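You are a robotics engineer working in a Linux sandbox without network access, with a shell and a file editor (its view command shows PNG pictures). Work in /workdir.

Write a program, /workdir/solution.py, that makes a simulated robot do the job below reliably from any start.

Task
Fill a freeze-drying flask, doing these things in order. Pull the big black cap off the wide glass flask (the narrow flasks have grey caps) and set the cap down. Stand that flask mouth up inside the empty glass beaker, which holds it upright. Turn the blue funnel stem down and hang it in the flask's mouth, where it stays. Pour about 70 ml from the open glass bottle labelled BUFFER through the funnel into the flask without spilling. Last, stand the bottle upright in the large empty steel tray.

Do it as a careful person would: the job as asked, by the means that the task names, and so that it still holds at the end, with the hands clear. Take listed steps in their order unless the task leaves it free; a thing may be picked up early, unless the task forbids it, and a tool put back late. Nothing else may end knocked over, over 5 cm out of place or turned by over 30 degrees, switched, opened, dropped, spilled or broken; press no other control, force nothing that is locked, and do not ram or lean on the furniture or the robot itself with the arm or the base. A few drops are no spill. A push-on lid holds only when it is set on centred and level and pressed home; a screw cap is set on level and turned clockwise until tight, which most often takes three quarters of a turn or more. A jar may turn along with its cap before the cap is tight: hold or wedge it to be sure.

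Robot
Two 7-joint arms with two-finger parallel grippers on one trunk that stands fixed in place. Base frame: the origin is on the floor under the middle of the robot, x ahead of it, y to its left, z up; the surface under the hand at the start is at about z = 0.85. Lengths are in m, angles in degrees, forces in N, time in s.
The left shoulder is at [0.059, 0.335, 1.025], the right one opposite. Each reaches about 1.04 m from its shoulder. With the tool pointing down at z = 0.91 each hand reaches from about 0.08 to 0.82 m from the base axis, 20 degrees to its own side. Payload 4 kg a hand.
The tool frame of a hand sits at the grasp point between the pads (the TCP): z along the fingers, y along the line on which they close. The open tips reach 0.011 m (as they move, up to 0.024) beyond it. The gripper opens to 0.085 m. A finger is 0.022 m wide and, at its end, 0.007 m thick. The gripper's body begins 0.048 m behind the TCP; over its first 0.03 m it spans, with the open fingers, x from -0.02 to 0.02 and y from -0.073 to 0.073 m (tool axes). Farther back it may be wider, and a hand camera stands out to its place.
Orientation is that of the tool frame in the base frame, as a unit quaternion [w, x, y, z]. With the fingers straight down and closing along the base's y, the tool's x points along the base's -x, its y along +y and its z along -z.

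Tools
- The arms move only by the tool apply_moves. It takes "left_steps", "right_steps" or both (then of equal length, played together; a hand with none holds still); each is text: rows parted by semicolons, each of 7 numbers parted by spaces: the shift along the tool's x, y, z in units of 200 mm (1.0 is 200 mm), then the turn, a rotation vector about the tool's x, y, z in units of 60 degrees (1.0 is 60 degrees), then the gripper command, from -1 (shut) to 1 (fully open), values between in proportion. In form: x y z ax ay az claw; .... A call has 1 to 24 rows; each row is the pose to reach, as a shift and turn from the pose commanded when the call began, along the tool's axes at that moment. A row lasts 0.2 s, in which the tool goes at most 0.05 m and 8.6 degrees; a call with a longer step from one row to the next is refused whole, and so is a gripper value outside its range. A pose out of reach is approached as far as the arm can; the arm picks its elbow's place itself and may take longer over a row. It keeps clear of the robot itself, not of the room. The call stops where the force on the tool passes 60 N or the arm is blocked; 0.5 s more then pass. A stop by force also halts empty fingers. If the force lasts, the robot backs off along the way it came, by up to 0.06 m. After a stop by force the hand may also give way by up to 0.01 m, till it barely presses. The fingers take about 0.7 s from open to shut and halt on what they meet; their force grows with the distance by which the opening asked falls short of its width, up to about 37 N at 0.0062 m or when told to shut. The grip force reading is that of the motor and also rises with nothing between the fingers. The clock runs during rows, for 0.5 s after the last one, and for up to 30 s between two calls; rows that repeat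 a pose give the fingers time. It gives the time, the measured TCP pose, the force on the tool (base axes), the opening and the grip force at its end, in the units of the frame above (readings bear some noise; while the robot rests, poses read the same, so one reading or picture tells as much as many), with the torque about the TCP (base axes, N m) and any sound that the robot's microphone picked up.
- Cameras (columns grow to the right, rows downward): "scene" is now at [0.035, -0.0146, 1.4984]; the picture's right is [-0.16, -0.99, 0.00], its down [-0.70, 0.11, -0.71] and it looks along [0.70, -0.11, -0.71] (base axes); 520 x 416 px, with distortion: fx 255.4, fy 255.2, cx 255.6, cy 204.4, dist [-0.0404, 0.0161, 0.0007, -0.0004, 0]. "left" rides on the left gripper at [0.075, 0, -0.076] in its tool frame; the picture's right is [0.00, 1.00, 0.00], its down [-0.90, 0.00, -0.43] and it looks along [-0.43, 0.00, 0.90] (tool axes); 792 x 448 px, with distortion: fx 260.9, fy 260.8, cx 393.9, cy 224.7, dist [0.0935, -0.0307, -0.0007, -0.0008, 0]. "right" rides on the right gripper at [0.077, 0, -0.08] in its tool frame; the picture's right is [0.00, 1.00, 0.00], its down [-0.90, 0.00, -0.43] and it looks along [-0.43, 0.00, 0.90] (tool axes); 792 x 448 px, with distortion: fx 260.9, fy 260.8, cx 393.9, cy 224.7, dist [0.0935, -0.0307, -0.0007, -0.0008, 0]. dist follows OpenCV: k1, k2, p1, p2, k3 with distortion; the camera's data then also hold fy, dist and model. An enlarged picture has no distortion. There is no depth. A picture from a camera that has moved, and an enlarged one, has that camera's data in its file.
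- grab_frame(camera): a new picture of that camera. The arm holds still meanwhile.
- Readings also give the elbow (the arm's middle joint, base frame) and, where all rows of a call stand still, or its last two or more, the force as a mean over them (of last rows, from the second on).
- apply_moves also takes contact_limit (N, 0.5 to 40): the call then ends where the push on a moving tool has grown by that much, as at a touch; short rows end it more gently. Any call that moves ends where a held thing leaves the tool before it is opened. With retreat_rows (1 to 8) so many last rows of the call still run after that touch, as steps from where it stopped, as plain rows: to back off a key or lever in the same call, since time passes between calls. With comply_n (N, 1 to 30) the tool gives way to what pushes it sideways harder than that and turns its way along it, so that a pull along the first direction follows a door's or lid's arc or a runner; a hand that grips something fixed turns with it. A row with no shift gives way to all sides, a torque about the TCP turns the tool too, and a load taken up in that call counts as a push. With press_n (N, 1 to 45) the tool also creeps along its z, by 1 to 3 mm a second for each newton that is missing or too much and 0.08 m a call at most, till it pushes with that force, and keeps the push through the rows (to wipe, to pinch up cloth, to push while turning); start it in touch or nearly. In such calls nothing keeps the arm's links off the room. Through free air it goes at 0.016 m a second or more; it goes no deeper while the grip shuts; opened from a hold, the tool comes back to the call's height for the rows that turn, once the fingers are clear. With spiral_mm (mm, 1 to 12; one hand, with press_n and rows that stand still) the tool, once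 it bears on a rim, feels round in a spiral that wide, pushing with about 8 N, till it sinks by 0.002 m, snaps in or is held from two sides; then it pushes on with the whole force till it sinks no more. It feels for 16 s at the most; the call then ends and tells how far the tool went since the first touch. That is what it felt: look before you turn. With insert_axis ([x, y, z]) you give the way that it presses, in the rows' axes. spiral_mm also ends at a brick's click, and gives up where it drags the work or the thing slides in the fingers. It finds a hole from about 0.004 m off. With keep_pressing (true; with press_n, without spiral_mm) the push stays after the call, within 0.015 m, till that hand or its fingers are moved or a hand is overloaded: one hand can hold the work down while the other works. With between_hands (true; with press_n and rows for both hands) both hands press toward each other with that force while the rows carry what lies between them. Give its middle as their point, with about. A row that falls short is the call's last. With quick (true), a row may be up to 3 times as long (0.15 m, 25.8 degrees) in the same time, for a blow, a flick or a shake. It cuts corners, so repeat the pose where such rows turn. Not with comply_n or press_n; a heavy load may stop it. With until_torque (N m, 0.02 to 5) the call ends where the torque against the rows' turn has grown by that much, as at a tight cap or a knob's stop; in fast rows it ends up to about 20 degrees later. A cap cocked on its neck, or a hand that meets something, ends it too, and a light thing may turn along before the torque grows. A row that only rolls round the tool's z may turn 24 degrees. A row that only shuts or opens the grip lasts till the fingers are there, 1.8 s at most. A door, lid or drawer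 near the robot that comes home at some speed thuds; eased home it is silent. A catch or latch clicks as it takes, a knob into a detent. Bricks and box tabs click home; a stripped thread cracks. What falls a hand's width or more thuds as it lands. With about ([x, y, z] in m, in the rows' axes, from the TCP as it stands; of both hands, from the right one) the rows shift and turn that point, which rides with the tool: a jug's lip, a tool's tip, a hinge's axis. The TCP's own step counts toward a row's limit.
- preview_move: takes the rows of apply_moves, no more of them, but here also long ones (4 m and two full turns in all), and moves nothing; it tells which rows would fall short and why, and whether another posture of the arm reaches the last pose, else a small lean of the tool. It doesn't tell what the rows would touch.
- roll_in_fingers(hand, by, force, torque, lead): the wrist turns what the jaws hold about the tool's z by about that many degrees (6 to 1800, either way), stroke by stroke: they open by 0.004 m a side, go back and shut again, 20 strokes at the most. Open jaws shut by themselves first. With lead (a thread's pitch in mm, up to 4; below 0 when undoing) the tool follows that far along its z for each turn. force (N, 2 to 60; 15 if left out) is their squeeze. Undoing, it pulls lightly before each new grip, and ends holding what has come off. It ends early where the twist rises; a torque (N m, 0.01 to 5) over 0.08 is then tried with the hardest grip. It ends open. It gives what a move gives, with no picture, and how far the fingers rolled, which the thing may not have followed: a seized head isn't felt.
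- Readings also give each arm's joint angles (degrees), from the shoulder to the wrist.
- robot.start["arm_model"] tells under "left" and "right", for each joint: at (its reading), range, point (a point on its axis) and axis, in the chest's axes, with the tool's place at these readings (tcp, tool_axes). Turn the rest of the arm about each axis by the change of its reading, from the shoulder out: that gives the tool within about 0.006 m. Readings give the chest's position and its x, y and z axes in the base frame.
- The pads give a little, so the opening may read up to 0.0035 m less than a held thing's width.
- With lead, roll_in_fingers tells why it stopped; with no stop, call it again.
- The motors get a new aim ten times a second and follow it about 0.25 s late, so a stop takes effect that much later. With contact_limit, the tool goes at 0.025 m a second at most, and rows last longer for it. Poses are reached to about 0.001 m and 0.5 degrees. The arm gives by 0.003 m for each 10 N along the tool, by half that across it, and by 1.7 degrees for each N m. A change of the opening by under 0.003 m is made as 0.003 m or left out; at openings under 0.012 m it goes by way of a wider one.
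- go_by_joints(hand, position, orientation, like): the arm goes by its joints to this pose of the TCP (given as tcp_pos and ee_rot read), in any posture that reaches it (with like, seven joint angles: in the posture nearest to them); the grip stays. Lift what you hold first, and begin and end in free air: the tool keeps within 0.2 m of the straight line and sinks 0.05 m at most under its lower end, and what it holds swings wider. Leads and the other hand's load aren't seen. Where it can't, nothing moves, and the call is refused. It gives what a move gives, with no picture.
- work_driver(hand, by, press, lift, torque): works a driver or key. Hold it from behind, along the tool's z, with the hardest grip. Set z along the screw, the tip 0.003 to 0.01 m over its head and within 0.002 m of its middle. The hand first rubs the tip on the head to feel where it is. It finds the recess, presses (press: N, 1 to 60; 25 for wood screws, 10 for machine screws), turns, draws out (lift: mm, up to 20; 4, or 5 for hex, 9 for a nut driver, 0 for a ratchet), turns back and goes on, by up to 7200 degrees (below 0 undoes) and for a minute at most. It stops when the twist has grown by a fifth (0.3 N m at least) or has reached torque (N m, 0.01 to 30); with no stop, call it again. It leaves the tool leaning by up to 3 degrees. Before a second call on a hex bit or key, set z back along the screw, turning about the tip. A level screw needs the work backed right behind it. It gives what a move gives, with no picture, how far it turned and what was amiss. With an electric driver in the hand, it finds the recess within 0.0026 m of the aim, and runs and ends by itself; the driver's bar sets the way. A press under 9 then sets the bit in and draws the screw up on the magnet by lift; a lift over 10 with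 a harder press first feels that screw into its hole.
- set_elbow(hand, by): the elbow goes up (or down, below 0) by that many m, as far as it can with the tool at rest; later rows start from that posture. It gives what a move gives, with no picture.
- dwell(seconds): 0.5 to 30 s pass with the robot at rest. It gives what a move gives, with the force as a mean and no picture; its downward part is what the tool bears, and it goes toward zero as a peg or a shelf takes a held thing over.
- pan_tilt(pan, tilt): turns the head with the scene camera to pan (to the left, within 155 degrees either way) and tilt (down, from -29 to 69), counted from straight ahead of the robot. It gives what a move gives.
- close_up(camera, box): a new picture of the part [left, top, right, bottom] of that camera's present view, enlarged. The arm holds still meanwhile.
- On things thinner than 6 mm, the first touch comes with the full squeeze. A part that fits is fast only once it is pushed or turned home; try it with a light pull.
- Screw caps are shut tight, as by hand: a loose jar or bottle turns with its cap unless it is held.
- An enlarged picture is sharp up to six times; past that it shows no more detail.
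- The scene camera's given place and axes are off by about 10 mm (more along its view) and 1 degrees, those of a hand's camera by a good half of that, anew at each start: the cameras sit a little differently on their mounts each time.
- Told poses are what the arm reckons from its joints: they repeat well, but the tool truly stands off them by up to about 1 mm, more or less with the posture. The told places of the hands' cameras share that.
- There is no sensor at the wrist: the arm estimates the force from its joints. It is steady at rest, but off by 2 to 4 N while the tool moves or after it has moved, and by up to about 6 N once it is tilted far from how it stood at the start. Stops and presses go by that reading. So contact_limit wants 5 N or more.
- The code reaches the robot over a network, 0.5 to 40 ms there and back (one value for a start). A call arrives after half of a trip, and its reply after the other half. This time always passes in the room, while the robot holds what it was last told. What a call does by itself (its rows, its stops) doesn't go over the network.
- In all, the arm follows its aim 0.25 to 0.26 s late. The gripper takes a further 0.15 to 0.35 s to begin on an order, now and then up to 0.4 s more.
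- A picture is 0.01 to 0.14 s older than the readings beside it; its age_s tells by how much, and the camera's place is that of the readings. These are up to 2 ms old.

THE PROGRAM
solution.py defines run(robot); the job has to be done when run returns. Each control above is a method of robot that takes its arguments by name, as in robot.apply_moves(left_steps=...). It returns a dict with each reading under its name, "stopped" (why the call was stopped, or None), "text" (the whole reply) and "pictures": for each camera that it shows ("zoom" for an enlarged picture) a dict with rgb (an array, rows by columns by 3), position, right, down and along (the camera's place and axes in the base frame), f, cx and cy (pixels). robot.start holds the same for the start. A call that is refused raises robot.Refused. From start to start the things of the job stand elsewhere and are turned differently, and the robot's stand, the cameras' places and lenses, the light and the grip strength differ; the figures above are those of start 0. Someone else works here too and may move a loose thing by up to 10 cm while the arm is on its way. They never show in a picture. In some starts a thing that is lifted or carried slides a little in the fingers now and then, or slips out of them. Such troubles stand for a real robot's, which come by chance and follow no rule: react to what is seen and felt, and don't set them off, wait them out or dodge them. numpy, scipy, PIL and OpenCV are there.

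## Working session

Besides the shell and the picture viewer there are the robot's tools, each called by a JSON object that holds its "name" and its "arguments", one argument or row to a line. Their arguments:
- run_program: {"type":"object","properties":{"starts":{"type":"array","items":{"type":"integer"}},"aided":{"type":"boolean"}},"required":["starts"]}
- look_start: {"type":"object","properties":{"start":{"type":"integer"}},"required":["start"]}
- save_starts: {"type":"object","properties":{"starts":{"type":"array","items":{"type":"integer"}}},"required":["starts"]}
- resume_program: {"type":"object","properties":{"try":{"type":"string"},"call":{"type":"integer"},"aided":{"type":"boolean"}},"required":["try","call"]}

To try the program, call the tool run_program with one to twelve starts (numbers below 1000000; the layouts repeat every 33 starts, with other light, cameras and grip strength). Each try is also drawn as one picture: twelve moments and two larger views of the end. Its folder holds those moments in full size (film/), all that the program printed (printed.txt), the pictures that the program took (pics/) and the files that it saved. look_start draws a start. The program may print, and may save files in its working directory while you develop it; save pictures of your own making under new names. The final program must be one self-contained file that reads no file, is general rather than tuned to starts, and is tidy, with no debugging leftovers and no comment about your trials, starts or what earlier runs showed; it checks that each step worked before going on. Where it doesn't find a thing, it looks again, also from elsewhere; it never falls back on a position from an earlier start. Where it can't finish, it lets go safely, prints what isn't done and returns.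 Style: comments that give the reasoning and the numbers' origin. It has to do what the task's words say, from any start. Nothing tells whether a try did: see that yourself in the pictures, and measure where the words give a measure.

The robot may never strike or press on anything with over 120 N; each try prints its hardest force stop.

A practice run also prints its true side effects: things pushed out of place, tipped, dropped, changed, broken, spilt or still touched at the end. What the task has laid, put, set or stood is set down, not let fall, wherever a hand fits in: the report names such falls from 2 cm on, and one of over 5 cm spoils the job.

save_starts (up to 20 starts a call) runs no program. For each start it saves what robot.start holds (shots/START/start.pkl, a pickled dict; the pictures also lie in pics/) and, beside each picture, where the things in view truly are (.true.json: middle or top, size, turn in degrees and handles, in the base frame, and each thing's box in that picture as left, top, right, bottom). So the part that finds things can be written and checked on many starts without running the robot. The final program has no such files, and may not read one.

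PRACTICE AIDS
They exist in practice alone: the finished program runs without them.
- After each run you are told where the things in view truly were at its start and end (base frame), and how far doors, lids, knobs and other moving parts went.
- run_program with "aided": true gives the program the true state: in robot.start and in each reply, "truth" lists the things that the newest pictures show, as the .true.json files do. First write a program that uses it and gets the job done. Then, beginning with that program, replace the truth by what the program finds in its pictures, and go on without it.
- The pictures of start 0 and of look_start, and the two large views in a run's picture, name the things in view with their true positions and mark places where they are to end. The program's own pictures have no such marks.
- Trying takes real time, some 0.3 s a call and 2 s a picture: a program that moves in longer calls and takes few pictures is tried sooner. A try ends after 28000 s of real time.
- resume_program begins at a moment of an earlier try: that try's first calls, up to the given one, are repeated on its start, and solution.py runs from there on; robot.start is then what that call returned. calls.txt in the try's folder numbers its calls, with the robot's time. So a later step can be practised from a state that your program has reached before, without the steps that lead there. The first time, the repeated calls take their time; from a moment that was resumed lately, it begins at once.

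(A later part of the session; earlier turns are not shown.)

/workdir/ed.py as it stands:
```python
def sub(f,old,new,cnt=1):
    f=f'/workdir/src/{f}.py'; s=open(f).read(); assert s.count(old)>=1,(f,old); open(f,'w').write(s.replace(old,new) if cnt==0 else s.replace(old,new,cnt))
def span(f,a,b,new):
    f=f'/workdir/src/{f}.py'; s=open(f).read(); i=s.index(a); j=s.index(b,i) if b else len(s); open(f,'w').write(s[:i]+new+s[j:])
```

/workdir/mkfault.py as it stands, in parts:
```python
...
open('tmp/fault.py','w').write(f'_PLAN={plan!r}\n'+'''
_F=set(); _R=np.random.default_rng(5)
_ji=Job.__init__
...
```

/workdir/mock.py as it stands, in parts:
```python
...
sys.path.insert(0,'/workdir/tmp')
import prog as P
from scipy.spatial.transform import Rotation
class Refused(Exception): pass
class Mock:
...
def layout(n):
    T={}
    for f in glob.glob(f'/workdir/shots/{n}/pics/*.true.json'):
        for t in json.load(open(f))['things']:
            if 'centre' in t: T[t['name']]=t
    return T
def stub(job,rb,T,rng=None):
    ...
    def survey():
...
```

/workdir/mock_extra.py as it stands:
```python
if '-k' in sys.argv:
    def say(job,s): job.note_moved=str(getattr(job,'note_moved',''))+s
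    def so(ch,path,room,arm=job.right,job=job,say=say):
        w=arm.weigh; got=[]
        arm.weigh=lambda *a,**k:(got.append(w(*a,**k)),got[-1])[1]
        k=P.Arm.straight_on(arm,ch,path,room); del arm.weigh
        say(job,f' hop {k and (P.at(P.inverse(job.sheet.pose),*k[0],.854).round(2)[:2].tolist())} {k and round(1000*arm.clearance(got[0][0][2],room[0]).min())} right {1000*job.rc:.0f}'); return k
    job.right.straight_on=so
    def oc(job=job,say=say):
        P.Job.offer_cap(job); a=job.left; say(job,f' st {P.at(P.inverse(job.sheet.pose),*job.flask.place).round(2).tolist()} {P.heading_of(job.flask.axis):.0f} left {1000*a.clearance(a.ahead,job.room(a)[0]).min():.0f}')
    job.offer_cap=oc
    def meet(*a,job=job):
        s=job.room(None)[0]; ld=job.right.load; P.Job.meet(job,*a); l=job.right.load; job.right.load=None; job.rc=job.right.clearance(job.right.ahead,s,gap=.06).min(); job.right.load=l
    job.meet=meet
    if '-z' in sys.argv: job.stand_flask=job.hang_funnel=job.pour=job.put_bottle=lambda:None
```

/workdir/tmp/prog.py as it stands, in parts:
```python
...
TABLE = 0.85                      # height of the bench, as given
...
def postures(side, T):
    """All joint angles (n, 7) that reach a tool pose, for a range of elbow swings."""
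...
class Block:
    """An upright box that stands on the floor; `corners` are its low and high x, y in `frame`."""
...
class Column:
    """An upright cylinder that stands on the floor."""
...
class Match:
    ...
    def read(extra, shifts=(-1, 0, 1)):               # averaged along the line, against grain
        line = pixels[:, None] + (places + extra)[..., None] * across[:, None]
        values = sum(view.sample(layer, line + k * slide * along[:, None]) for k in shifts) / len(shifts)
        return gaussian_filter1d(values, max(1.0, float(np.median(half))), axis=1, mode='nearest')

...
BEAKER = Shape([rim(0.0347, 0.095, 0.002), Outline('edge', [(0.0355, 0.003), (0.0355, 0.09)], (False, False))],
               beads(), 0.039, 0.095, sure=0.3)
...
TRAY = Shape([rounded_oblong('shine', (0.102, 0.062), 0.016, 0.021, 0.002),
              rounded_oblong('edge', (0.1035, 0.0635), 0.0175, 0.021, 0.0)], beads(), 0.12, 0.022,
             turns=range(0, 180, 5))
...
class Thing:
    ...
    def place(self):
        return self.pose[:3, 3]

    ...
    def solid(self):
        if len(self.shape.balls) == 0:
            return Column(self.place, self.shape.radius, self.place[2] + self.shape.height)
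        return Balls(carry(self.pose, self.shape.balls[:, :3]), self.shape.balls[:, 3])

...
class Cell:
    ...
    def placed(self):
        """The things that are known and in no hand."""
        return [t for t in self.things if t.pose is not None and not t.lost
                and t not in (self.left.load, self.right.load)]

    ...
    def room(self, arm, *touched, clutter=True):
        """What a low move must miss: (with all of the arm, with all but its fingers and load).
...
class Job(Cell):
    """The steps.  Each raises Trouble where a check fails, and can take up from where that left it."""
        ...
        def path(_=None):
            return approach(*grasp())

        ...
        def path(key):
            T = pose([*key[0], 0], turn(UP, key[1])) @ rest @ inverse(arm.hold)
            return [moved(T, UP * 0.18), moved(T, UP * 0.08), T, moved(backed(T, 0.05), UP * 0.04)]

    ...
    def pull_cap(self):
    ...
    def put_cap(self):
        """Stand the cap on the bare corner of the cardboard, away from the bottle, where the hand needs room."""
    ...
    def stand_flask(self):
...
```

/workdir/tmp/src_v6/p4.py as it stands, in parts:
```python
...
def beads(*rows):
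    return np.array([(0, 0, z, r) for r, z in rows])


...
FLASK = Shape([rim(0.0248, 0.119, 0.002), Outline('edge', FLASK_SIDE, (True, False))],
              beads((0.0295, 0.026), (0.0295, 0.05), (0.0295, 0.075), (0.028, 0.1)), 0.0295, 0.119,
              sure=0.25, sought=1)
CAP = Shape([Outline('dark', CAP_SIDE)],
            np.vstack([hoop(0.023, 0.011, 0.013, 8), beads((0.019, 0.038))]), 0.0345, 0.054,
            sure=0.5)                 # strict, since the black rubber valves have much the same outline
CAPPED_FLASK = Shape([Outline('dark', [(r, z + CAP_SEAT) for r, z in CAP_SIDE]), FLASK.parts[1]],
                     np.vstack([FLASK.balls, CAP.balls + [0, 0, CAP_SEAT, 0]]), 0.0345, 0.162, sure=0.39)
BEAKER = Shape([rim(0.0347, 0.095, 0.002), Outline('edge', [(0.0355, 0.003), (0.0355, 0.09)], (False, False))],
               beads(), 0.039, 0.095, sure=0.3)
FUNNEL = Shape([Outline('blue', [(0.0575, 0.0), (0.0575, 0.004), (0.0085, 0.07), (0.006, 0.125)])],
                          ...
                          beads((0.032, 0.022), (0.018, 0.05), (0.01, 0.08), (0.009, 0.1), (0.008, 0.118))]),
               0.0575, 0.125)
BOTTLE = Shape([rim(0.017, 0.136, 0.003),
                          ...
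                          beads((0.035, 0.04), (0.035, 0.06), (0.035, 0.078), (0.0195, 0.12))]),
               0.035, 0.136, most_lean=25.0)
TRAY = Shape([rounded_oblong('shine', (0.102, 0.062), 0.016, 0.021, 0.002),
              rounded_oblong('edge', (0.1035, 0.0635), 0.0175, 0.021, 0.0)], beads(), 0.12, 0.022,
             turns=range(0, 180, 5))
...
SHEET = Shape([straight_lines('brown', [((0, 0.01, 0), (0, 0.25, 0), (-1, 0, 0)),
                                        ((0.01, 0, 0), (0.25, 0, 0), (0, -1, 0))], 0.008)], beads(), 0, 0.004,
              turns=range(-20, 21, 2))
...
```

```bash
cd /workdir && (timeout 560 python mock.py $(seq 100 121) -m > tmp/m1.txt 2>&1 & timeout 560 python mock.py $(seq 122 143) -m > tmp/m2.txt 2>&1; wait; cat tmp/m1.txt tmp/m2.txt | sed 's/cpu.*//; s/array//' | cut -c1-150)
```

```text
100 ok ('bottle', ([ 0.49, -0.19,  0.85]))  t 267 
101 ok ('beaker', ([0.37, 0.01, 0.85]))  t 279 
102 ok ('beaker', ([ 0.4 , -0.11,  0.85]))  t 278 
103 ok ('funnel', ([0.45, 0.08, 0.85]))  t 287 
104 ok ('bottle', ([ 0.76, -0.33,  0.85]))  t 283 
105 ok ('beaker', ([ 0.65, -0.21,  0.85]))  t 279 
106 ok ('funnel', ([0.59, 0.08, 0.85]))  t 280 
107 ok ('wide flask', ([0.63, 0.11, 0.88]))  t 277 
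108 ok ('wide flask', ([ 0.66, -0.  ,  0.88]))  t 274 
109 ok ('funnel', ([0.55, 0.26, 0.85]))  t 274 
110 ok ('funnel', ([0.46, 0.36, 0.85]))  t 276 
111 ok ('beaker', ([0.56, 0.17, 0.85]))  t 282 
112 ok ('beaker', ([0.5 , 0.1 , 0.85]))  t 272 
113 ok ('beaker', ([0.44, 0.19, 0.85]))  t 285 
114 ok ('wide flask', ([0.76, 0.21, 0.88]))  t 296 
115 ok ('funnel', ([0.42, 0.35, 0.85]))  t 262 
116 ok ('beaker', ([ 0.53, -0.02,  0.85]))  t 277 
117 ok ('wide flask', ([0.75, 0.12, 0.88]))  t 274 
118 ok ('beaker', ([0.5 , 0.06, 0.85]))  t 283 
119 ok ('beaker', ([0.4 , 0.01, 0.85]))  t 261 
120 ok ('beaker', ([ 0.6 , -0.2 ,  0.85]))  t 279 
121 ok ('beaker', ([0.35, 0.11, 0.85]))  t 268 
122 ok ('tray', ([ 0.47, -0.17,  0.85]))  t 288 
123 ok ('wide flask', ([0.72, 0.07, 0.88]))  t 275 
124 ok ('tray', ([ 0.43, -0.39,  0.85]))  t 272 
125 ok ('beaker', ([0.46, 0.12, 0.85]))  t 274 
126 ok ('beaker', ([0.54, 0.07, 0.85]))  t 289 
127 ok ('funnel', ([0.41, 0.32, 0.85]))  t 274 
128 ok ('bottle', ([ 0.45, -0.12,  0.85]))  t 268 
129 ok ('funnel', ([0.37, 0.19, 0.85]))  t 279 
130 ok ('bottle', ([ 0.65, -0.2 ,  0.85]))  t 272 
131 FAIL stand_flask beaker [0.34 0.01 0.85] bottle [ 0.52 -0.23  0.85] ('beaker', ([0.34, 0.01, 0.85])) right!. right!. right!. right!. left!. left!.
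132 ok ('tray', ([ 0.4 , -0.19,  0.85]))  t 272 
133 ok ('funnel', ([0.38, 0.38, 0.85]))  t 268 
134 ok ('bottle', ([ 0.38, -0.46,  0.85]))  t 279 
135 ok ('beaker', ([0.46, 0.04, 0.85]))  t 281 
136 ok ('tray', ([ 0.49, -0.27,  0.85]))  t 270 
137 ok ('beaker', ([0.37, 0.08, 0.85]))  t 281 
138 ok ('funnel', ([0.49, 0.09, 0.85]))  t 279 
139 ok ('beaker', ([ 0.44, -0.09,  0.85]))  t 270 
140 ok ('funnel', ([0.37, 0.24, 0.85]))  t 274 
141 ok ('beaker', ([0.44, 0.04, 0.85]))  t 277 
142 ok ('wide flask', ([0.82, 0.15, 0.88]))  t 275 
143 ok ('tray', ([ 0.47, -0.24,  0.85]))  t 282 
```

```bash
cd /workdir && cat > /tmp/t2.py <<'EOF'
import sys; sys.path.insert(0,'/workdir'); sys.argv=['x']
from mock import *
n=131
rb=Mock(n%33); job=P.Job(rb); stub(job,rb,layout(n%33),np.random.default_rng(n)); job.survey(); job.pull_cap(); job.put_cap(); a=job.right
w=a.weigh
def weigh(paths,costs,room,*x,**k):
    r=w(paths,costs,room,*x,**k)
    print(len(paths),len(r),[len(P.postures('right',p[0])) for p in paths][:13],[len(P.postures('right',p[-1])) for p in paths][:13])
    if not r:
        for j in range(len(room[0])): print('  without',j,type(room[0][j]).__name__,len(w(paths,costs,(room[0][:j]+room[0][j+1:],room[1]))))
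        print('  none',len(w(paths,costs,([],[]))), len(w(paths,costs,(room[0],[]))))
    return r
a.weigh=weigh
print([(t.name,t.place.round(2)) for t in job.placed()])
try: job.stand_flask()
except P.Trouble as e: print(e)
EOF
python /tmp/t2.py
```

```text
[('black cap', array([ 0.63, -0.08,  0.85])), ('beaker', array([0.34, 0.01, 0.85])), ('funnel', array([0.35, 0.2 , 0.85])), ('bottle', array([ 0.52, -0.23,  0.85])), ('tray', array([ 0.37, -0.13,  0.85]))]
1 33 [33] [33]
1 32 [32] [36]
13 0 [20, 20, 24, 20, 24, 33, 36, 38, 36, 38, 32, 24, 16] [24, 28, 28, 34, 22, 36, 40, 42, 38, 36, 38, 36, 31]
  without 0 Column 0
  without 1 Block 0
  without 2 Block 0
  without 3 Block 0
  without 4 Block 0
  without 5 Balls 0
  without 6 Balls 0
  without 7 Balls 0
  without 8 Column 280
  without 9 Block 0
  without 10 Balls 0
  none 328 0
the right arm has no clear way to where it is needed
```

```bash
cd /workdir && python - <<'EOF'
from ed import *
sub('p4','''        if len(self.shape.balls) == 0:
            return Column(self.place, self.shape.radius, self.place[2] + self.shape.height)
''','''        if self.shape is TRAY:
            return Block(((-0.104, -0.064), (0.104, 0.064)), TABLE + TRAY.height, self.pose)
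        if self.shape is BEAKER:
            return Column(self.place, 0.039, TABLE + BEAKER.height)       # with its spout
''')
EOF
grep -n "\.radius\|radius:" src/p*.py; grep -n "radius" mock.py mkfault.py | cut -c1-60
```

```text
src/p1.py:247:    radius: float
src/p1.py:251:        side = np.linalg.norm(points[..., :2] - self.middle[:2], axis=-1) - self.radius
src/p4.py:10:    radius: float
src/p6.py:6:BORE = 0.0275                         # the flask's inner radius: its wall is 2 mm thick
mock.py:58:                if t.place[0]>.335+sh[0] and all(
mkfault.py:33:                if p[0]>.34 and all(np.linalg.
```

```bash
cd /workdir && python - <<'EOF'
from ed import *
sub('p4','''    radius: float
''','')
sub('p4','(0.028, 0.1)), 0.0295, 0.119,\n              sure=0.25, sought=1)','(0.028, 0.1)), 0.119, sure=0.25, sought=1)')
sub('p4','beads((0.019, 0.038))]), 0.0345, 0.054,','beads((0.019, 0.038))]), 0.054,')
sub('p4','0]]), 0.0345, 0.162,','0]]), 0.162,')
sub('p4','beads(), 0.039, 0.095,','beads(), 0.095,')
sub('p4','               0.0575, 0.125)','               0.125)')
sub('p4','               0.035, 0.136, most','               0.136, most')
sub('p4','beads(), 0.12, 0.022,','beads(), 0.022,')
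sub('p4','beads(), 0, 0.004,','beads(), 0.004,')
R="\nfor _s,_r in ((%sFLASK,.0295),(%sCAP,.0345),(%sCAPPED_FLASK,.0345),(%sBEAKER,.039),(%sFUNNEL,.0575),(%sBOTTLE,.035),(%sTRAY,.12)): _s.radius=_r\n"
s=open('mock.py').read(); s=s.replace('import prog as P\n','import prog as P'+R%(('P.',)*7),1); open('mock.py','w').write(s)
s=open('mkfault.py').read(); s=s.replace('_F=set();',(R%(('',)*7)).lstrip()+'_F=set();',1); open('mkfault.py','w').write(s)
EOF
sh mk.sh && sed -n 25,60p src/p4.py && (timeout 560 python mock.py 131 $(seq 144 163) -m > tmp/m1.txt 2>&1 & timeout 560 python mock.py $(seq 164 185) -m > tmp/m2.txt 2>&1; wait; cat tmp/m1.txt tmp/m2.txt | sed 's/cpu.*//; s/array//' | cut -c1-150 | grep -v '))  t' ; cat tmp/m1.txt tmp/m2.txt | wc -l)
```

```text
2044 solution.py
# Profiles are (radius, height), read off enlarged pictures of the things.
FLASK_SIDE = [(0.015, 0.0), (0.021, 0.0035), (0.0255, 0.0095), (0.0285, 0.017), (0.0295, 0.025), (0.0295, 0.097)]
CAP_SIDE = [(0.0345, 0.0), (0.0345, 0.0195), (0.018, 0.0205), (0.018, 0.054)]
CAP_SEAT = 0.108                      # height of the cap's lower edge on the flask

FLASK = Shape([rim(0.0248, 0.119, 0.002), Outline('edge', FLASK_SIDE, (True, False))],
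              beads((0.0295, 0.026), (0.0295, 0.05), (0.0295, 0.075), (0.028, 0.1)), 0.119, sure=0.25, sought=1)
CAP = Shape([Outline('dark', CAP_SIDE)],
            np.vstack([hoop(0.023, 0.011, 0.013, 8), beads((0.019, 0.038))]), 0.054,
            sure=0.5)                 # strict, since the black rubber valves have much the same outline
CAPPED_FLASK = Shape([Outline('dark', [(r, z + CAP_SEAT) for r, z in CAP_SIDE]), FLASK.parts[1]],
                     np.vstack([FLASK.balls, CAP.balls + [0, 0, CAP_SEAT, 0]]), 0.162, sure=0.39)
BEAKER = Shape([rim(0.0347, 0.095, 0.002), Outline('edge', [(0.0355, 0.003), (0.0355, 0.09)], (False, False))],
               beads(), 0.095, sure=0.3)
FUNNEL = Shape([Outline('blue', [(0.0575, 0.0), (0.0575, 0.004), (0.0085, 0.07), (0.006, 0.125)])],
               np.vstack([hoop(0.05, 0.006, 0.01, 14), [[0.068, 0, 0.002, 0.012]],
                          beads((0.032, 0.022), (0.018, 0.05), (0.01, 0.08), (0.009, 0.1), (0.008, 0.118))]),
               0.125)
BOTTLE = Shape([rim(0.017, 0.136, 0.003),
                Outline('edge', [(0.035, 0.005), (0.035, 0.085), (0.0185, 0.112), (0.0185, 0.134)], (False, False))],
               np.vstack([hoop(0.022, 0.012, 0.014, 8),
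                          beads((0.035, 0.04), (0.035, 0.06), (0.035, 0.078), (0.0195, 0.12))]),
               0.136, most_lean=25.0)
TRAY = Shape([rounded_oblong('shine', (0.102, 0.062), 0.016, 0.021, 0.002),
              rounded_oblong('edge', (0.1035, 0.0635), 0.0175, 0.021, 0.0)], beads(), 0.022,
             turns=range(0, 180, 5))
# The near right corner of the cardboard sheet that is taped to the bench.
SHEET = Shape([straight_lines('brown', [((0, 0.01, 0), (0, 0.25, 0), (-1, 0, 0)),
                                        ((0.01, 0, 0), (0.25, 0, 0), (0, -1, 0))], 0.008)], beads(), 0.004,
              turns=range(-20, 21, 2))


def lying(height, slope):
    """The pose of a thing on its side: its foot this high over the bench, its axis this many degrees up."""
    return pose([0, 0, TABLE + height], turn([0, 1, 0], 90 - slope))

155 ok ('wide flask', ([ 0.79, -0.02,  0.88])) left!. left!.  t 318 
43
```

{"name": "run_program", "arguments": {
  "starts": [3006,3007,3008,3009,3010,3011,3012,3013,3014,3015,3016,3017]
}}

```text
start 3006: the program ran to its end; ended at 594 s after 266 calls; force stops 0; side effects: none; picture: runs/029_start3006/film.png
truly, at the start (base frame, m): wide glass flask middle [0.76, 0.07, 0.885], turned -116.0 degrees; lab beaker middle [0.475, -0.058, 0.897], turned -77.0 degrees; funnel middle [0.429, 0.162, 0.912], turned 170.0 degrees; lab bottle middle [0.533, -0.246, 0.918], turned 91.0 degrees; steel instrument tray top [0.378, -0.264, 0.851], turned 64.0 degrees; steel instrument tray middle [0.378, -0.264, 0.861], turned 64.0 degrees; long-port rubber valve middle [0.713, 0.174, 0.869], turned -170.0 degrees; white tabbed stopper middle [0.718, 0.281, 0.865], turned 115.0 degrees; white tabbed stopper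 middle [0.713, 0.302, 0.862], turned -10.0 degrees; valve knob middle [0.734, 0.132, 0.869], turned to -0.0 degrees (shut 0.0, open 180.0); white tabbed stopper middle [0.706, 0.327, 0.863], turned 53.0 degrees; white tabbed stopper middle [0.738, 0.285, 0.863], turned 72.0 degrees; white tabbed stopper middle [0.726, 0.32, 0.863], turned -11.0 degrees; white tabbed stopper middle [0.734, 0.304, 0.863], turned -8.0 degrees; small zip bag middle [0.741, 0.299, 0.86]; white tabbed stopper middle [0.734, 0.337, 0.863], turned 75.0 degrees
truly, at the end (base frame, m): wide glass flask middle [0.473, -0.06, 0.914], turned 96.0 degrees; lab beaker middle [0.474, -0.059, 0.897], turned -77.0 degrees; funnel middle [0.473, -0.052, 0.965], turned 86.0 degrees; lab bottle middle [0.379, -0.264, 0.919], turned 106.0 degrees; steel instrument tray top [0.378, -0.264, 0.851], turned 64.0 degrees
truly, parts that move: valve knob turns from 0 (shut) to 180 (open) degrees: -0 at the start, -0 to -0 on the way, -0 at the end; front carton flap turns from 0 (shut) to 180 (open) degrees: 104 at the start, 104 to 104 on the way, 104 at the end; back carton flap turns from 0 (shut) to 180 (open) degrees: 104 at the start, 104 to 104 on the way, 104 at the end; freeze dryer door turns from 0 (shut) to 115 (open) degrees: 0 at the start, 0 to 0 on the way, 0 at the end; valve knob turns from 0 (shut) to 180 (open) degrees: -0 at the start, -0 to -0 on the way, -0 at the end; valve knob turns from 0 (shut) to 180 (open) degrees: 0 at the start, 0 to 0 on the way, 0 at the end; cool key slides from 0 (shut) to 2 (open) mm: -0 at the start, -0 to -0 on the way, -0 at the end
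Trouble: the funnel is not where it was @107.
  [117 hunt funnel None]216:24 219:49 222:61 225:66 228:67 231:71 Done; the flask holds about 71 ml.
real 1042 cpu 70 calls 262 refused 4

start 3007: the program ran to its end; ended at 542 s after 249 calls; force stops 0; side effects: none; picture: runs/029_start3007/film.png
truly, at the start (base frame, m): wide glass flask middle [0.76, 0.12, 0.885], turned -116.0 degrees; lab beaker middle [0.472, 0.286, 0.897], turned 64.0 degrees; funnel middle [0.391, 0.156, 0.912], turned -176.0 degrees; lab bottle middle [0.528, -0.133, 0.918], turned -37.0 degrees; steel instrument tray top [0.436, -0.297, 0.851], turned 165.0 degrees; steel instrument tray middle [0.436, -0.297, 0.861], turned 165.0 degrees
truly, at the end (base frame, m): wide glass flask middle [0.471, 0.29, 0.914], turned 107.0 degrees; lab beaker middle [0.47, 0.288, 0.897], turned 65.0 degrees; funnel middle [0.476, 0.297, 0.965], turned 56.0 degrees; lab bottle middle [0.436, -0.297, 0.919], turned -43.0 degrees; steel instrument tray top [0.436, -0.297, 0.851], turned 165.0 degrees
truly, parts that move: valve knob turns from 0 (shut) to 180 (open) degrees: -0 at the start, -0 to -0 on the way, -0 at the end; freeze dryer door turns from 0 (shut) to 115 (open) degrees: 0 at the start, 0 to 0 on the way, 0 at the end; valve knob turns from 0 (shut) to 180 (open) degrees: -0 at the start, -0 to -0 on the way, -0 at the end; valve knob turns from 0 (shut) to 180 (open) degrees: 0 at the start, 0 to 0 on the way, 0 at the end; freeze dryer power switch turns from 11 (shut) to -11 (open) degrees: 11 at the start, 11 to 11 on the way, 11 at the end; cool key slides from 0 (shut) to 2 (open) mm: -0 at the start, -0 to -0 on the way, -0 at the end
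203:45 206:61 209:66 212:70 Done; the flask holds about 70 ml.
real 974 cpu 61 calls 243 refused 6

start 3008: the program ran to its end; ended at 569 s after 247 calls; force stops 0; side effects: none; picture: runs/029_start3008/film.png
truly, at the start (base frame, m): wide glass flask middle [0.76, 0.07, 0.885], turned -116.0 degrees; lab beaker middle [0.387, 0.0, 0.897], turned -39.0 degrees; funnel middle [0.52, 0.252, 0.912], turned -67.0 degrees; lab bottle middle [0.711, -0.381, 0.918], turned -159.0 degrees; steel instrument tray top [0.381, -0.327, 0.851], turned 115.0 degrees; steel instrument tray middle [0.381, -0.327, 0.861], turned 115.0 degrees; cap middle [0.63, -0.37, 0.863], turned -90.0 degrees; long-port rubber valve middle [0.713, 0.174, 0.869], turned -170.0 degrees; white tabbed stopper middle [0.718, 0.281, 0.865], turned 115.0 degrees; white tabbed stopper middle [0.713, 0.302, 0.862], turned -10.0 degrees; white tabbed stopper middle [0.706, 0.327, 0.863], turned 53.0 degrees; valve knob middle [0.734, 0.132, 0.869], turned to -0.0 degrees (shut 0.0, open 180.0); white tabbed stopper middle [0.726, 0.32, 0.863], turned -11.0 degrees; white tabbed stopper middle [0.738, 0.285, 0.863], turned 72.0 degrees; white tabbed stopper middle [0.734, 0.304, 0.863], turned -8.0 degrees; small zip bag middle [0.741, 0.299, 0.86]
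truly, at the end (base frame, m): wide glass flask middle [0.385, 0.0, 0.914], turned 95.0 degrees; lab beaker middle [0.384, 0.001, 0.897], turned -38.0 degrees; funnel middle [0.394, -0.001, 0.966], turned 4.0 degrees; lab bottle middle [0.384, -0.326, 0.919], turned -21.0 degrees; steel instrument tray top [0.381, -0.327, 0.851], turned 115.0 degrees; steel instrument tray middle [0.381, -0.327, 0.861], turned 115.0 degrees
truly, parts that move: valve knob turns from 0 (shut) to 180 (open) degrees: -0 at the start, -0 to -0 on the way, -0 at the end; front carton flap turns from 0 (shut) to 180 (open) degrees: 104 at the start, 104 to 104 on the way, 104 at the end; back carton flap turns from 0 (shut) to 180 (open) degrees: 104 at the start, 104 to 104 on the way, 104 at the end; freeze dryer door turns from 0 (shut) to 115 (open) degrees: 0 at the start, 0 to 0 on the way, 0 at the end; valve knob turns from 0 (shut) to 180 (open) degrees: -0 at the start, -0 to -0 on the way, -0 at the end; valve knob turns from 0 (shut) to 180 (open) degrees: 0 at the start, 0 to 0 on the way, 0 at the end; cool key slides from 0 (shut) to 2 (open) mm: -0 at the start, -0 to -0 on the way, -0 at the end; freeze dryer power switch turns from 11 (shut) to -11 (open) degrees: 11 at the start, 11 to 11 on the way, 11 at the end
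203:34 206:55 209:66 212:72 Done; the flask holds about 72 ml.
real 998 cpu 80 calls 243 refused 4

start 3009: the program ran to its end; ended at 594 s after 278 calls; force stops 0; side effects: none; picture: runs/029_start3009/film.png
truly, at the start (base frame, m): wide glass flask middle [0.81, 0.07, 0.885], turned -116.0 degrees; lab beaker middle [0.59, -0.207, 0.897], turned -95.0 degrees; funnel middle [0.476, 0.17, 0.912], turned 95.0 degrees; lab bottle middle [0.508, -0.395, 0.918], turned -111.0 degrees; steel instrument tray top [0.43, -0.195, 0.851], turned 61.0 degrees; steel instrument tray middle [0.43, -0.195, 0.861], turned 61.0 degrees
truly, at the end (base frame, m): wide glass flask middle [0.588, -0.207, 0.914], turned 94.0 degrees; lab beaker middle [0.59, -0.206, 0.897], turned -95.0 degrees; funnel middle [0.596, -0.212, 0.965], turned -35.0 degrees; lab bottle middle [0.431, -0.194, 0.919], turned -73.0 degrees; steel instrument tray top [0.43, -0.195, 0.851], turned 61.0 degrees
truly, parts that move: valve knob turns from 0 (shut) to 180 (open) degrees: -0 at the start, -0 to -0 on the way, -0 at the end; front carton flap turns from 0 (shut) to 180 (open) degrees: 104 at the start, 104 to 104 on the way, 104 at the end; back carton flap turns from 0 (shut) to 180 (open) degrees: 104 at the start, 104 to 104 on the way, 104 at the end; freeze dryer door turns from 0 (shut) to 115 (open) degrees: 0 at the start, 0 to 0 on the way, 0 at the end; valve knob turns from 0 (shut) to 180 (open) degrees: -0 at the start, -0 to -0 on the way, -0 at the end; valve knob turns from 0 (shut) to 180 (open) degrees: 0 at the start, 0 to 0 on the way, 0 at the end; cool key slides from 0 (shut) to 2 (open) mm: -0 at the start, -0 to -0 on the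 way, -0 at the end; vacuum key slides from 0 (shut) to 2 (open) mm: -0 at the start, -0 to -0 on the way, -0 at the end
Trouble: the left hand got no good hold of the funnel @118.
  STOPPED 179 apply_moves stopped in row 7 (right hand): the held thing left the tool; the commanded pose is now the measured one
  heard 179 thud
Trouble: the bottle slipped out of the right hand @180.
  [188 hunt bottle None]245:43 248:65 251:70 Done; the flask holds about 70 ml.
real 1004 cpu 69 calls 277 refused 1

start 3010: the program ran to its end; ended at 514 s after 235 calls; force stops 0; side effects: none; picture: runs/029_start3010/film.png
truly, at the start (base frame, m): wide glass flask middle [0.81, 0.07, 0.885], turned -116.0 degrees; lab beaker middle [0.493, -0.057, 0.897], turned -174.0 degrees; funnel middle [0.528, 0.063, 0.912], turned 2.0 degrees; lab bottle middle [0.488, -0.427, 0.918], turned 98.0 degrees; steel instrument tray top [0.492, -0.233, 0.851], turned 14.0 degrees; steel instrument tray middle [0.492, -0.233, 0.861], turned 14.0 degrees
truly, at the end (base frame, m): wide glass flask middle [0.49, -0.054, 0.914], turned 94.0 degrees; lab beaker middle [0.492, -0.055, 0.897], turned -174.0 degrees; funnel middle [0.495, -0.047, 0.966], turned 57.0 degrees; lab bottle middle [0.491, -0.231, 0.919], turned 113.0 degrees; steel instrument tray top [0.492, -0.233, 0.851], turned 14.0 degrees
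truly, parts that move: valve knob turns from 0 (shut) to 180 (open) degrees: -0 at the start, -0 to -0 on the way, -0 at the end; front carton flap turns from 0 (shut) to 180 (open) degrees: 104 at the start, 104 to 104 on the way, 104 at the end; back carton flap turns from 0 (shut) to 180 (open) degrees: 104 at the start, 104 to 104 on the way, 104 at the end; freeze dryer door turns from 0 (shut) to 115 (open) degrees: 0 at the start, 0 to 0 on the way, 0 at the end; valve knob turns from 0 (shut) to 180 (open) degrees: -0 at the start, -0 to -0 on the way, -0 at the end; valve knob turns from 0 (shut) to 180 (open) degrees: 0 at the start, 0 to 0 on the way, 0 at the end; cool key slides from 0 (shut) to 2 (open) mm: -0 at the start, -0 to -0 on the way, -0 at the end; freeze dryer power switch turns from 11 (shut) to -11 (open) degrees: 11 at the start, 11 to 11 on the way, 11 at the end
201:42 204:66 207:69 Done; the flask holds about 69 ml.
real 924 cpu 76 calls 231 refused 4

start 3011: the program ran to its end; ended at 548 s after 257 calls; force stops 0; side effects: none; picture: runs/029_start3011/film.png
truly, at the start (base frame, m): wide glass flask middle [0.76, 0.07, 0.885], turned -116.0 degrees; lab beaker middle [0.391, -0.028, 0.897], turned 146.0 degrees; funnel middle [0.429, 0.298, 0.912], turned -128.0 degrees; lab bottle middle [0.517, -0.207, 0.918], turned 59.0 degrees; steel instrument tray top [0.384, -0.407, 0.851], turned 127.0 degrees; steel instrument tray middle [0.384, -0.407, 0.861], turned 127.0 degrees
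truly, at the end (base frame, m): wide glass flask middle [0.39, -0.025, 0.914], turned 79.0 degrees; lab beaker middle [0.391, -0.027, 0.897], turned 147.0 degrees; funnel middle [0.397, -0.019, 0.966], turned 41.0 degrees; lab bottle middle [0.383, -0.404, 0.919], turned 47.0 degrees; steel instrument tray middle [0.384, -0.407, 0.861], turned 127.0 degrees
truly, parts that move: valve knob turns from 0 (shut) to 180 (open) degrees: -0 at the start, -0 to -0 on the way, -0 at the end; front carton flap turns from 0 (shut) to 180 (open) degrees: 104 at the start, 104 to 104 on the way, 104 at the end; back carton flap turns from 0 (shut) to 180 (open) degrees: 104 at the start, 104 to 104 on the way, 104 at the end; freeze dryer door turns from 0 (shut) to 115 (open) degrees: 0 at the start, 0 to 0 on the way, 0 at the end; valve knob turns from 0 (shut) to 180 (open) degrees: -0 at the start, -0 to -0 on the way, -0 at the end; valve knob turns from 0 (shut) to 180 (open) degrees: 0 at the start, 0 to 0 on the way, 0 at the end; cool key slides from 0 (shut) to 2 (open) mm: -0 at the start, -0 to -0 on the way, -0 at the end
  [158 gauge right False]Trouble: the right hand got no good hold of the bottle @162.
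219:38 222:56 225:65 228:69 Done; the flask holds about 69 ml.
real 980 cpu 73 calls 255 refused 2

start 3012: the program ran to its end; ended at 539 s after 250 calls; force stops 0; side effects: none; picture: runs/029_start3012/film.png
truly, at the start (base frame, m): wide glass flask middle [0.76, 0.02, 0.885], turned -116.0 degrees; lab beaker middle [0.377, 0.044, 0.897], turned -4.0 degrees; funnel middle [0.53, 0.164, 0.912], turned 139.0 degrees; lab bottle middle [0.526, -0.452, 0.918], turned 121.0 degrees; steel instrument tray top [0.39, -0.205, 0.851], turned 85.0 degrees; steel instrument tray middle [0.39, -0.205, 0.861], turned 85.0 degrees; cap middle [0.63, -0.42, 0.863], turned -90.0 degrees
truly, at the end (base frame, m): wide glass flask middle [0.377, 0.041, 0.914], turned 97.0 degrees; lab beaker middle [0.376, 0.041, 0.897], turned -6.0 degrees; funnel middle [0.382, 0.048, 0.966], turned 55.0 degrees; lab bottle middle [0.39, -0.206, 0.919], turned -60.0 degrees; steel instrument tray top [0.39, -0.205, 0.851], turned 85.0 degrees
truly, parts that move: valve knob turns from 0 (shut) to 180 (open) degrees: -0 at the start, -0 to -0 on the way, -0 at the end; front carton flap turns from 0 (shut) to 180 (open) degrees: 104 at the start, 104 to 104 on the way, 104 at the end; back carton flap turns from 0 (shut) to 180 (open) degrees: 104 at the start, 104 to 104 on the way, 104 at the end; freeze dryer door turns from 0 (shut) to 115 (open) degrees: 0 at the start, 0 to 0 on the way, 0 at the end; valve knob turns from 0 (shut) to 180 (open) degrees: -0 at the start, -0 to -0 on the way, -0 at the end; valve knob turns from 0 (shut) to 180 (open) degrees: 0 at the start, 0 to 0 on the way, 0 at the end; freeze dryer power switch turns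 from 11 (shut) to -11 (open) degrees: 11 at the start, 11 to 11 on the way, 11 at the end; cool key slides from 0 (shut) to 2 (open) mm: -0 at the start, -0 to -0 on the way, -0 at the end
208:41 211:64 214:69 Done; the flask holds about 69 ml.
real 956 cpu 70 calls 239 refused 11

start 3013: the program ran to its end; ended at 528 s after 237 calls; force stops 0; side effects: none; picture: runs/029_start3013/film.png
truly, at the start (base frame, m): wide glass flask middle [0.81, 0.07, 0.885], turned -116.0 degrees; lab beaker middle [0.441, 0.14, 0.897], turned -4.0 degrees; funnel middle [0.503, 0.337, 0.912], turned 21.0 degrees; lab bottle middle [0.625, -0.454, 0.918], turned -91.0 degrees; steel instrument tray top [0.477, -0.319, 0.851], turned -79.0 degrees; steel instrument tray middle [0.477, -0.319, 0.861], turned -79.0 degrees
truly, at the end (base frame, m): wide glass flask middle [0.441, 0.143, 0.914], turned 94.0 degrees; lab beaker middle [0.44, 0.142, 0.897], turned -4.0 degrees; funnel middle [0.438, 0.152, 0.966], turned 101.0 degrees; lab bottle middle [0.48, -0.319, 0.919], turned -92.0 degrees; steel instrument tray top [0.477, -0.319, 0.851], turned -79.0 degrees
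truly, parts that move: valve knob turns from 0 (shut) to 180 (open) degrees: -0 at the start, -0 to -0 on the way, -0 at the end; freeze dryer door turns from 0 (shut) to 115 (open) degrees: 0 at the start, 0 to 0 on the way, 0 at the end; valve knob turns from 0 (shut) to 180 (open) degrees: -0 at the start, -0 to -0 on the way, -0 at the end; valve knob turns from 0 (shut) to 180 (open) degrees: 0 at the start, 0 to 0 on the way, 0 at the end; second manifold knob turns from 0 (shut) to 180 (open) degrees: 0 at the start, 0 to 0 on the way, 0 at the end; cool key slides from 0 (shut) to 2 (open) mm: -0 at the start, -0 to -0 on the way, -0 at the end; freeze dryer power switch turns from 11 (shut) to -11 (open) degrees: 11 at the start, 11 to 11 on the way, 11 at the end; vent valve turns from 0 (shut) to 90 (open) degrees: 0 at the start, 0 to 0 on the way, 0 at the end
203:40 206:56 209:64 212:68 Done; the flask holds about 68 ml.
real 989 cpu 71 calls 237 refused 0

start 3014: the program ran to its end; ended at 569 s after 254 calls; force stops 0; side effects: none; picture: runs/029_start3014/film.png
truly, at the start (base frame, m): wide glass flask middle [0.76, 0.07, 0.885], turned -116.0 degrees; lab beaker middle [0.517, -0.078, 0.897], turned -28.0 degrees; funnel middle [0.553, 0.365, 0.912], turned 49.0 degrees; lab bottle middle [0.753, -0.324, 0.918], turned -147.0 degrees; steel instrument tray top [0.39, -0.23, 0.851], turned -90.0 degrees; steel instrument tray middle [0.39, -0.23, 0.861], turned -90.0 degrees; long-port rubber valve middle [0.713, 0.174, 0.869], turned -170.0 degrees; cap middle [0.63, -0.37, 0.863], turned -90.0 degrees; valve knob middle [0.734, 0.132, 0.869], turned to -0.0 degrees (shut 0.0, open 180.0); white tabbed stopper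 middle [0.718, 0.281, 0.865], turned 115.0 degrees; white tabbed stopper middle [0.713, 0.302, 0.862], turned -10.0 degrees; white tabbed stopper middle [0.706, 0.327, 0.863], turned 53.0 degrees; white tabbed stopper middle [0.738, 0.285, 0.863], turned 72.0 degrees; white tabbed stopper middle [0.726, 0.32, 0.863], turned -11.0 degrees; white tabbed stopper middle [0.734, 0.304, 0.863], turned -8.0 degrees; small zip bag middle [0.741, 0.299, 0.86]
truly, at the end (base frame, m): wide glass flask middle [0.516, -0.076, 0.914], turned 94.0 degrees; lab beaker middle [0.515, -0.076, 0.897], turned -29.0 degrees; funnel middle [0.52, -0.068, 0.966], turned 58.0 degrees; lab bottle middle [0.39, -0.226, 0.919], turned 166.0 degrees; steel instrument tray top [0.39, -0.23, 0.851], turned -90.0 degrees
truly, parts that move: valve knob turns from 0 (shut) to 180 (open) degrees: -0 at the start, -0 to -0 on the way, -0 at the end; front carton flap turns from 0 (shut) to 180 (open) degrees: 104 at the start, 104 to 104 on the way, 104 at the end; back carton flap turns from 0 (shut) to 180 (open) degrees: 104 at the start, 104 to 104 on the way, 104 at the end; freeze dryer door turns from 0 (shut) to 115 (open) degrees: 0 at the start, 0 to 0 on the way, 0 at the end; valve knob turns from 0 (shut) to 180 (open) degrees: -0 at the start, -0 to -0 on the way, -0 at the end; valve knob turns from 0 (shut) to 180 (open) degrees: 0 at the start, 0 to 0 on the way, 0 at the end; cool key slides from 0 (shut) to 2 (open) mm: -0 at the start, -0 to -0 on the way, -0 at the end; freeze dryer power switch turns from 11 (shut) to -11 (open) degrees: 11 at the start, 11 to 11 on the way, 11 at the end
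Trouble: the funnel is not where it was @105.
  [117 hunt funnel None]216:34 219:55 222:64 225:67 228:72 Done; the flask holds about 72 ml.
real 993 cpu 79 calls 253 refused 1

start 3015: the program ran to its end; ended at 579 s after 274 calls; force stops 0; side effects: none; picture: runs/029_start3015/film.png
truly, at the start (base frame, m): wide glass flask middle [0.81, 0.07, 0.885], turned -116.0 degrees; lab beaker middle [0.521, 0.097, 0.897], turned 7.0 degrees; funnel middle [0.454, 0.443, 0.912], turned -127.0 degrees; lab bottle middle [0.529, -0.392, 0.918], turned -160.0 degrees; steel instrument tray top [0.528, -0.195, 0.851], turned -66.0 degrees; steel instrument tray middle [0.528, -0.195, 0.861], turned -66.0 degrees
truly, at the end (base frame, m): wide glass flask middle [0.522, 0.095, 0.914], turned 95.0 degrees; lab beaker middle [0.521, 0.096, 0.897], turned 6.0 degrees; funnel middle [0.527, 0.102, 0.965], turned 55.0 degrees; lab bottle middle [0.53, -0.194, 0.919], turned -156.0 degrees; steel instrument tray top [0.528, -0.195, 0.851], turned -66.0 degrees
truly, parts that move: valve knob turns from 0 (shut) to 180 (open) degrees: -0 at the start, -0 to -0 on the way, -0 at the end; front carton flap turns from 0 (shut) to 180 (open) degrees: 104 at the start, 104 to 104 on the way, 104 at the end; back carton flap turns from 0 (shut) to 180 (open) degrees: 104 at the start, 104 to 104 on the way, 104 at the end; freeze dryer door turns from 0 (shut) to 115 (open) degrees: 0 at the start, 0 to 0 on the way, 0 at the end; valve knob turns from 0 (shut) to 180 (open) degrees: -0 at the start, -0 to -0 on the way, -0 at the end; valve knob turns from 0 (shut) to 180 (open) degrees: 0 at the start, 0 to 0 on the way, 0 at the end;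 first manifold knob turns from 0 (shut) to 180 (open) degrees: 0 at the start, 0 to 0 on the way, 0 at the end; freeze dryer power switch turns from 11 (shut) to -11 (open) degrees: 11 at the start, 11 to 11 on the way, 11 at the end
  STOPPED 159 apply_moves stopped in row 6 (right hand): the held thing left the tool; the commanded pose is now the measured one
Trouble: the bottle slipped out of the right hand @160.
  [169 hunt bottle None]226:40 229:53 232:61 235:66 238:69 Done; the flask holds about 69 ml.
real 1027 cpu 64 calls 263 refused 11

start 3016: the program ran to its end; ended at 519 s after 242 calls; force stops 0; side effects: none; picture: runs/029_start3016/film.png
truly, at the start (base frame, m): wide glass flask middle [0.76, 0.02, 0.885], turned -116.0 degrees; lab beaker middle [0.438, 0.095, 0.897], turned -2.0 degrees; funnel middle [0.375, 0.268, 0.912], turned 149.0 degrees; lab bottle middle [0.531, -0.061, 0.918], turned 155.0 degrees; steel instrument tray top [0.367, -0.138, 0.851], turned 80.0 degrees; steel instrument tray middle [0.367, -0.138, 0.861], turned 80.0 degrees; long-port rubber valve middle [0.713, 0.124, 0.869], turned -170.0 degrees; white tabbed stopper middle [0.718, 0.231, 0.865], turned 115.0 degrees; white tabbed stopper middle [0.713, 0.252, 0.862], turned -10.0 degrees; white tabbed stopper middle [0.706, 0.277, 0.863], turned 53.0 degrees; white tabbed stopper middle [0.726, 0.27, 0.863], turned -11.0 degrees; valve knob middle [0.734, 0.082, 0.869], turned to -0.0 degrees (shut 0.0, open 180.0); white tabbed stopper middle [0.738, 0.235, 0.863], turned 72.0 degrees; white tabbed stopper middle [0.734, 0.254, 0.863], turned -8.0 degrees; small zip bag middle [0.741, 0.249, 0.86]; white tabbed stopper middle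 [0.734, 0.287, 0.863], turned 75.0 degrees
truly, at the end (base frame, m): wide glass flask middle [0.439, 0.096, 0.914], turned 95.0 degrees; lab beaker middle [0.437, 0.096, 0.897], turned -1.0 degrees; funnel middle [0.443, 0.104, 0.965], turned 60.0 degrees; lab bottle middle [0.367, -0.138, 0.919], turned 170.0 degrees; steel instrument tray top [0.367, -0.138, 0.851], turned 80.0 degrees
truly, parts that move: valve knob turns from 0 (shut) to 180 (open) degrees: -0 at the start, -0 to -0 on the way, -0 at the end; front carton flap turns from 0 (shut) to 180 (open) degrees: 104 at the start, 104 to 104 on the way, 104 at the end; back carton flap turns from 0 (shut) to 180 (open) degrees: 104 at the start, 104 to 104 on the way, 104 at the end; valve knob turns from 0 (shut) to 180 (open) degrees: -0 at the start, -0 to -0 on the way, -0 at the end; valve knob turns from 0 (shut) to 180 (open) degrees: 0 at the start, 0 to 0 on the way, 0 at the end; freeze dryer door turns from 0 (shut) to 115 (open) degrees: 0 at the start, 0 to 0 on the way, 0 at the end
204:24 207:45 210:62 213:67 216:70 Done; the flask holds about 70 ml.
real 950 cpu 61 calls 239 refused 3

start 3017: the program ran to its end; ended at 537 s after 249 calls; force stops 0; side effects: none; picture: runs/029_start3017/film.png
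truly, at the start (base frame, m): wide glass flask middle [0.76, 0.07, 0.885], turned -116.0 degrees; lab beaker middle [0.397, 0.141, 0.897], turned -27.0 degrees; funnel middle [0.535, 0.319, 0.912], turned -107.0 degrees; lab bottle middle [0.59, -0.46, 0.918], turned 119.0 degrees; steel instrument tray top [0.372, -0.134, 0.851], turned -91.0 degrees; steel instrument tray middle [0.372, -0.134, 0.861], turned -91.0 degrees; long-port rubber valve middle [0.713, 0.174, 0.869], turned -170.0 degrees; white tabbed stopper middle [0.718, 0.281, 0.865], turned 115.0 degrees; white tabbed stopper middle [0.713, 0.302, 0.862], turned -10.0 degrees; white tabbed stopper middle [0.706, 0.328, 0.863], turned 53.0 degrees
truly, at the end (base frame, m): wide glass flask middle [0.4, 0.142, 0.914], turned 94.0 degrees; lab beaker middle [0.398, 0.142, 0.897], turned -27.0 degrees; funnel middle [0.406, 0.147, 0.965], turned 46.0 degrees; lab bottle middle [0.374, -0.133, 0.919], turned -180.0 degrees; steel instrument tray top [0.372, -0.134, 0.851], turned -91.0 degrees
truly, parts that move: valve knob turns from 0 (shut) to 180 (open) degrees: -0 at the start, -0 to -0 on the way, -0 at the end; front carton flap turns from 0 (shut) to 180 (open) degrees: 104 at the start, 104 to 104 on the way, 104 at the end; back carton flap turns from 0 (shut) to 180 (open) degrees: 104 at the start, 104 to 104 on the way, 104 at the end; freeze dryer door turns from 0 (shut) to 115 (open) degrees: 0 at the start, 0 to 0 on the way, 0 at the end; valve knob turns from 0 (shut) to 180 (open) degrees: -0 at the start, -0 to -0 on the way, -0 at the end; valve knob turns from 0 (shut) to 180 (open) degrees: 0 at the start, 0 to 0 on the way, 0 at the end; cool key slides from 0 (shut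) to 2 (open) mm: -0 at the start, -0 to -0 on the way, -0 at the end; freeze dryer power switch turns from 11 (shut) to -11 (open) degrees: 11 at the start, 11 to 11 on the way, 11 at the end
202:30 205:61 208:63 211:67 214:70 Done; the flask holds about 70 ml.
real 1034 cpu 72 calls 238 refused 11
```

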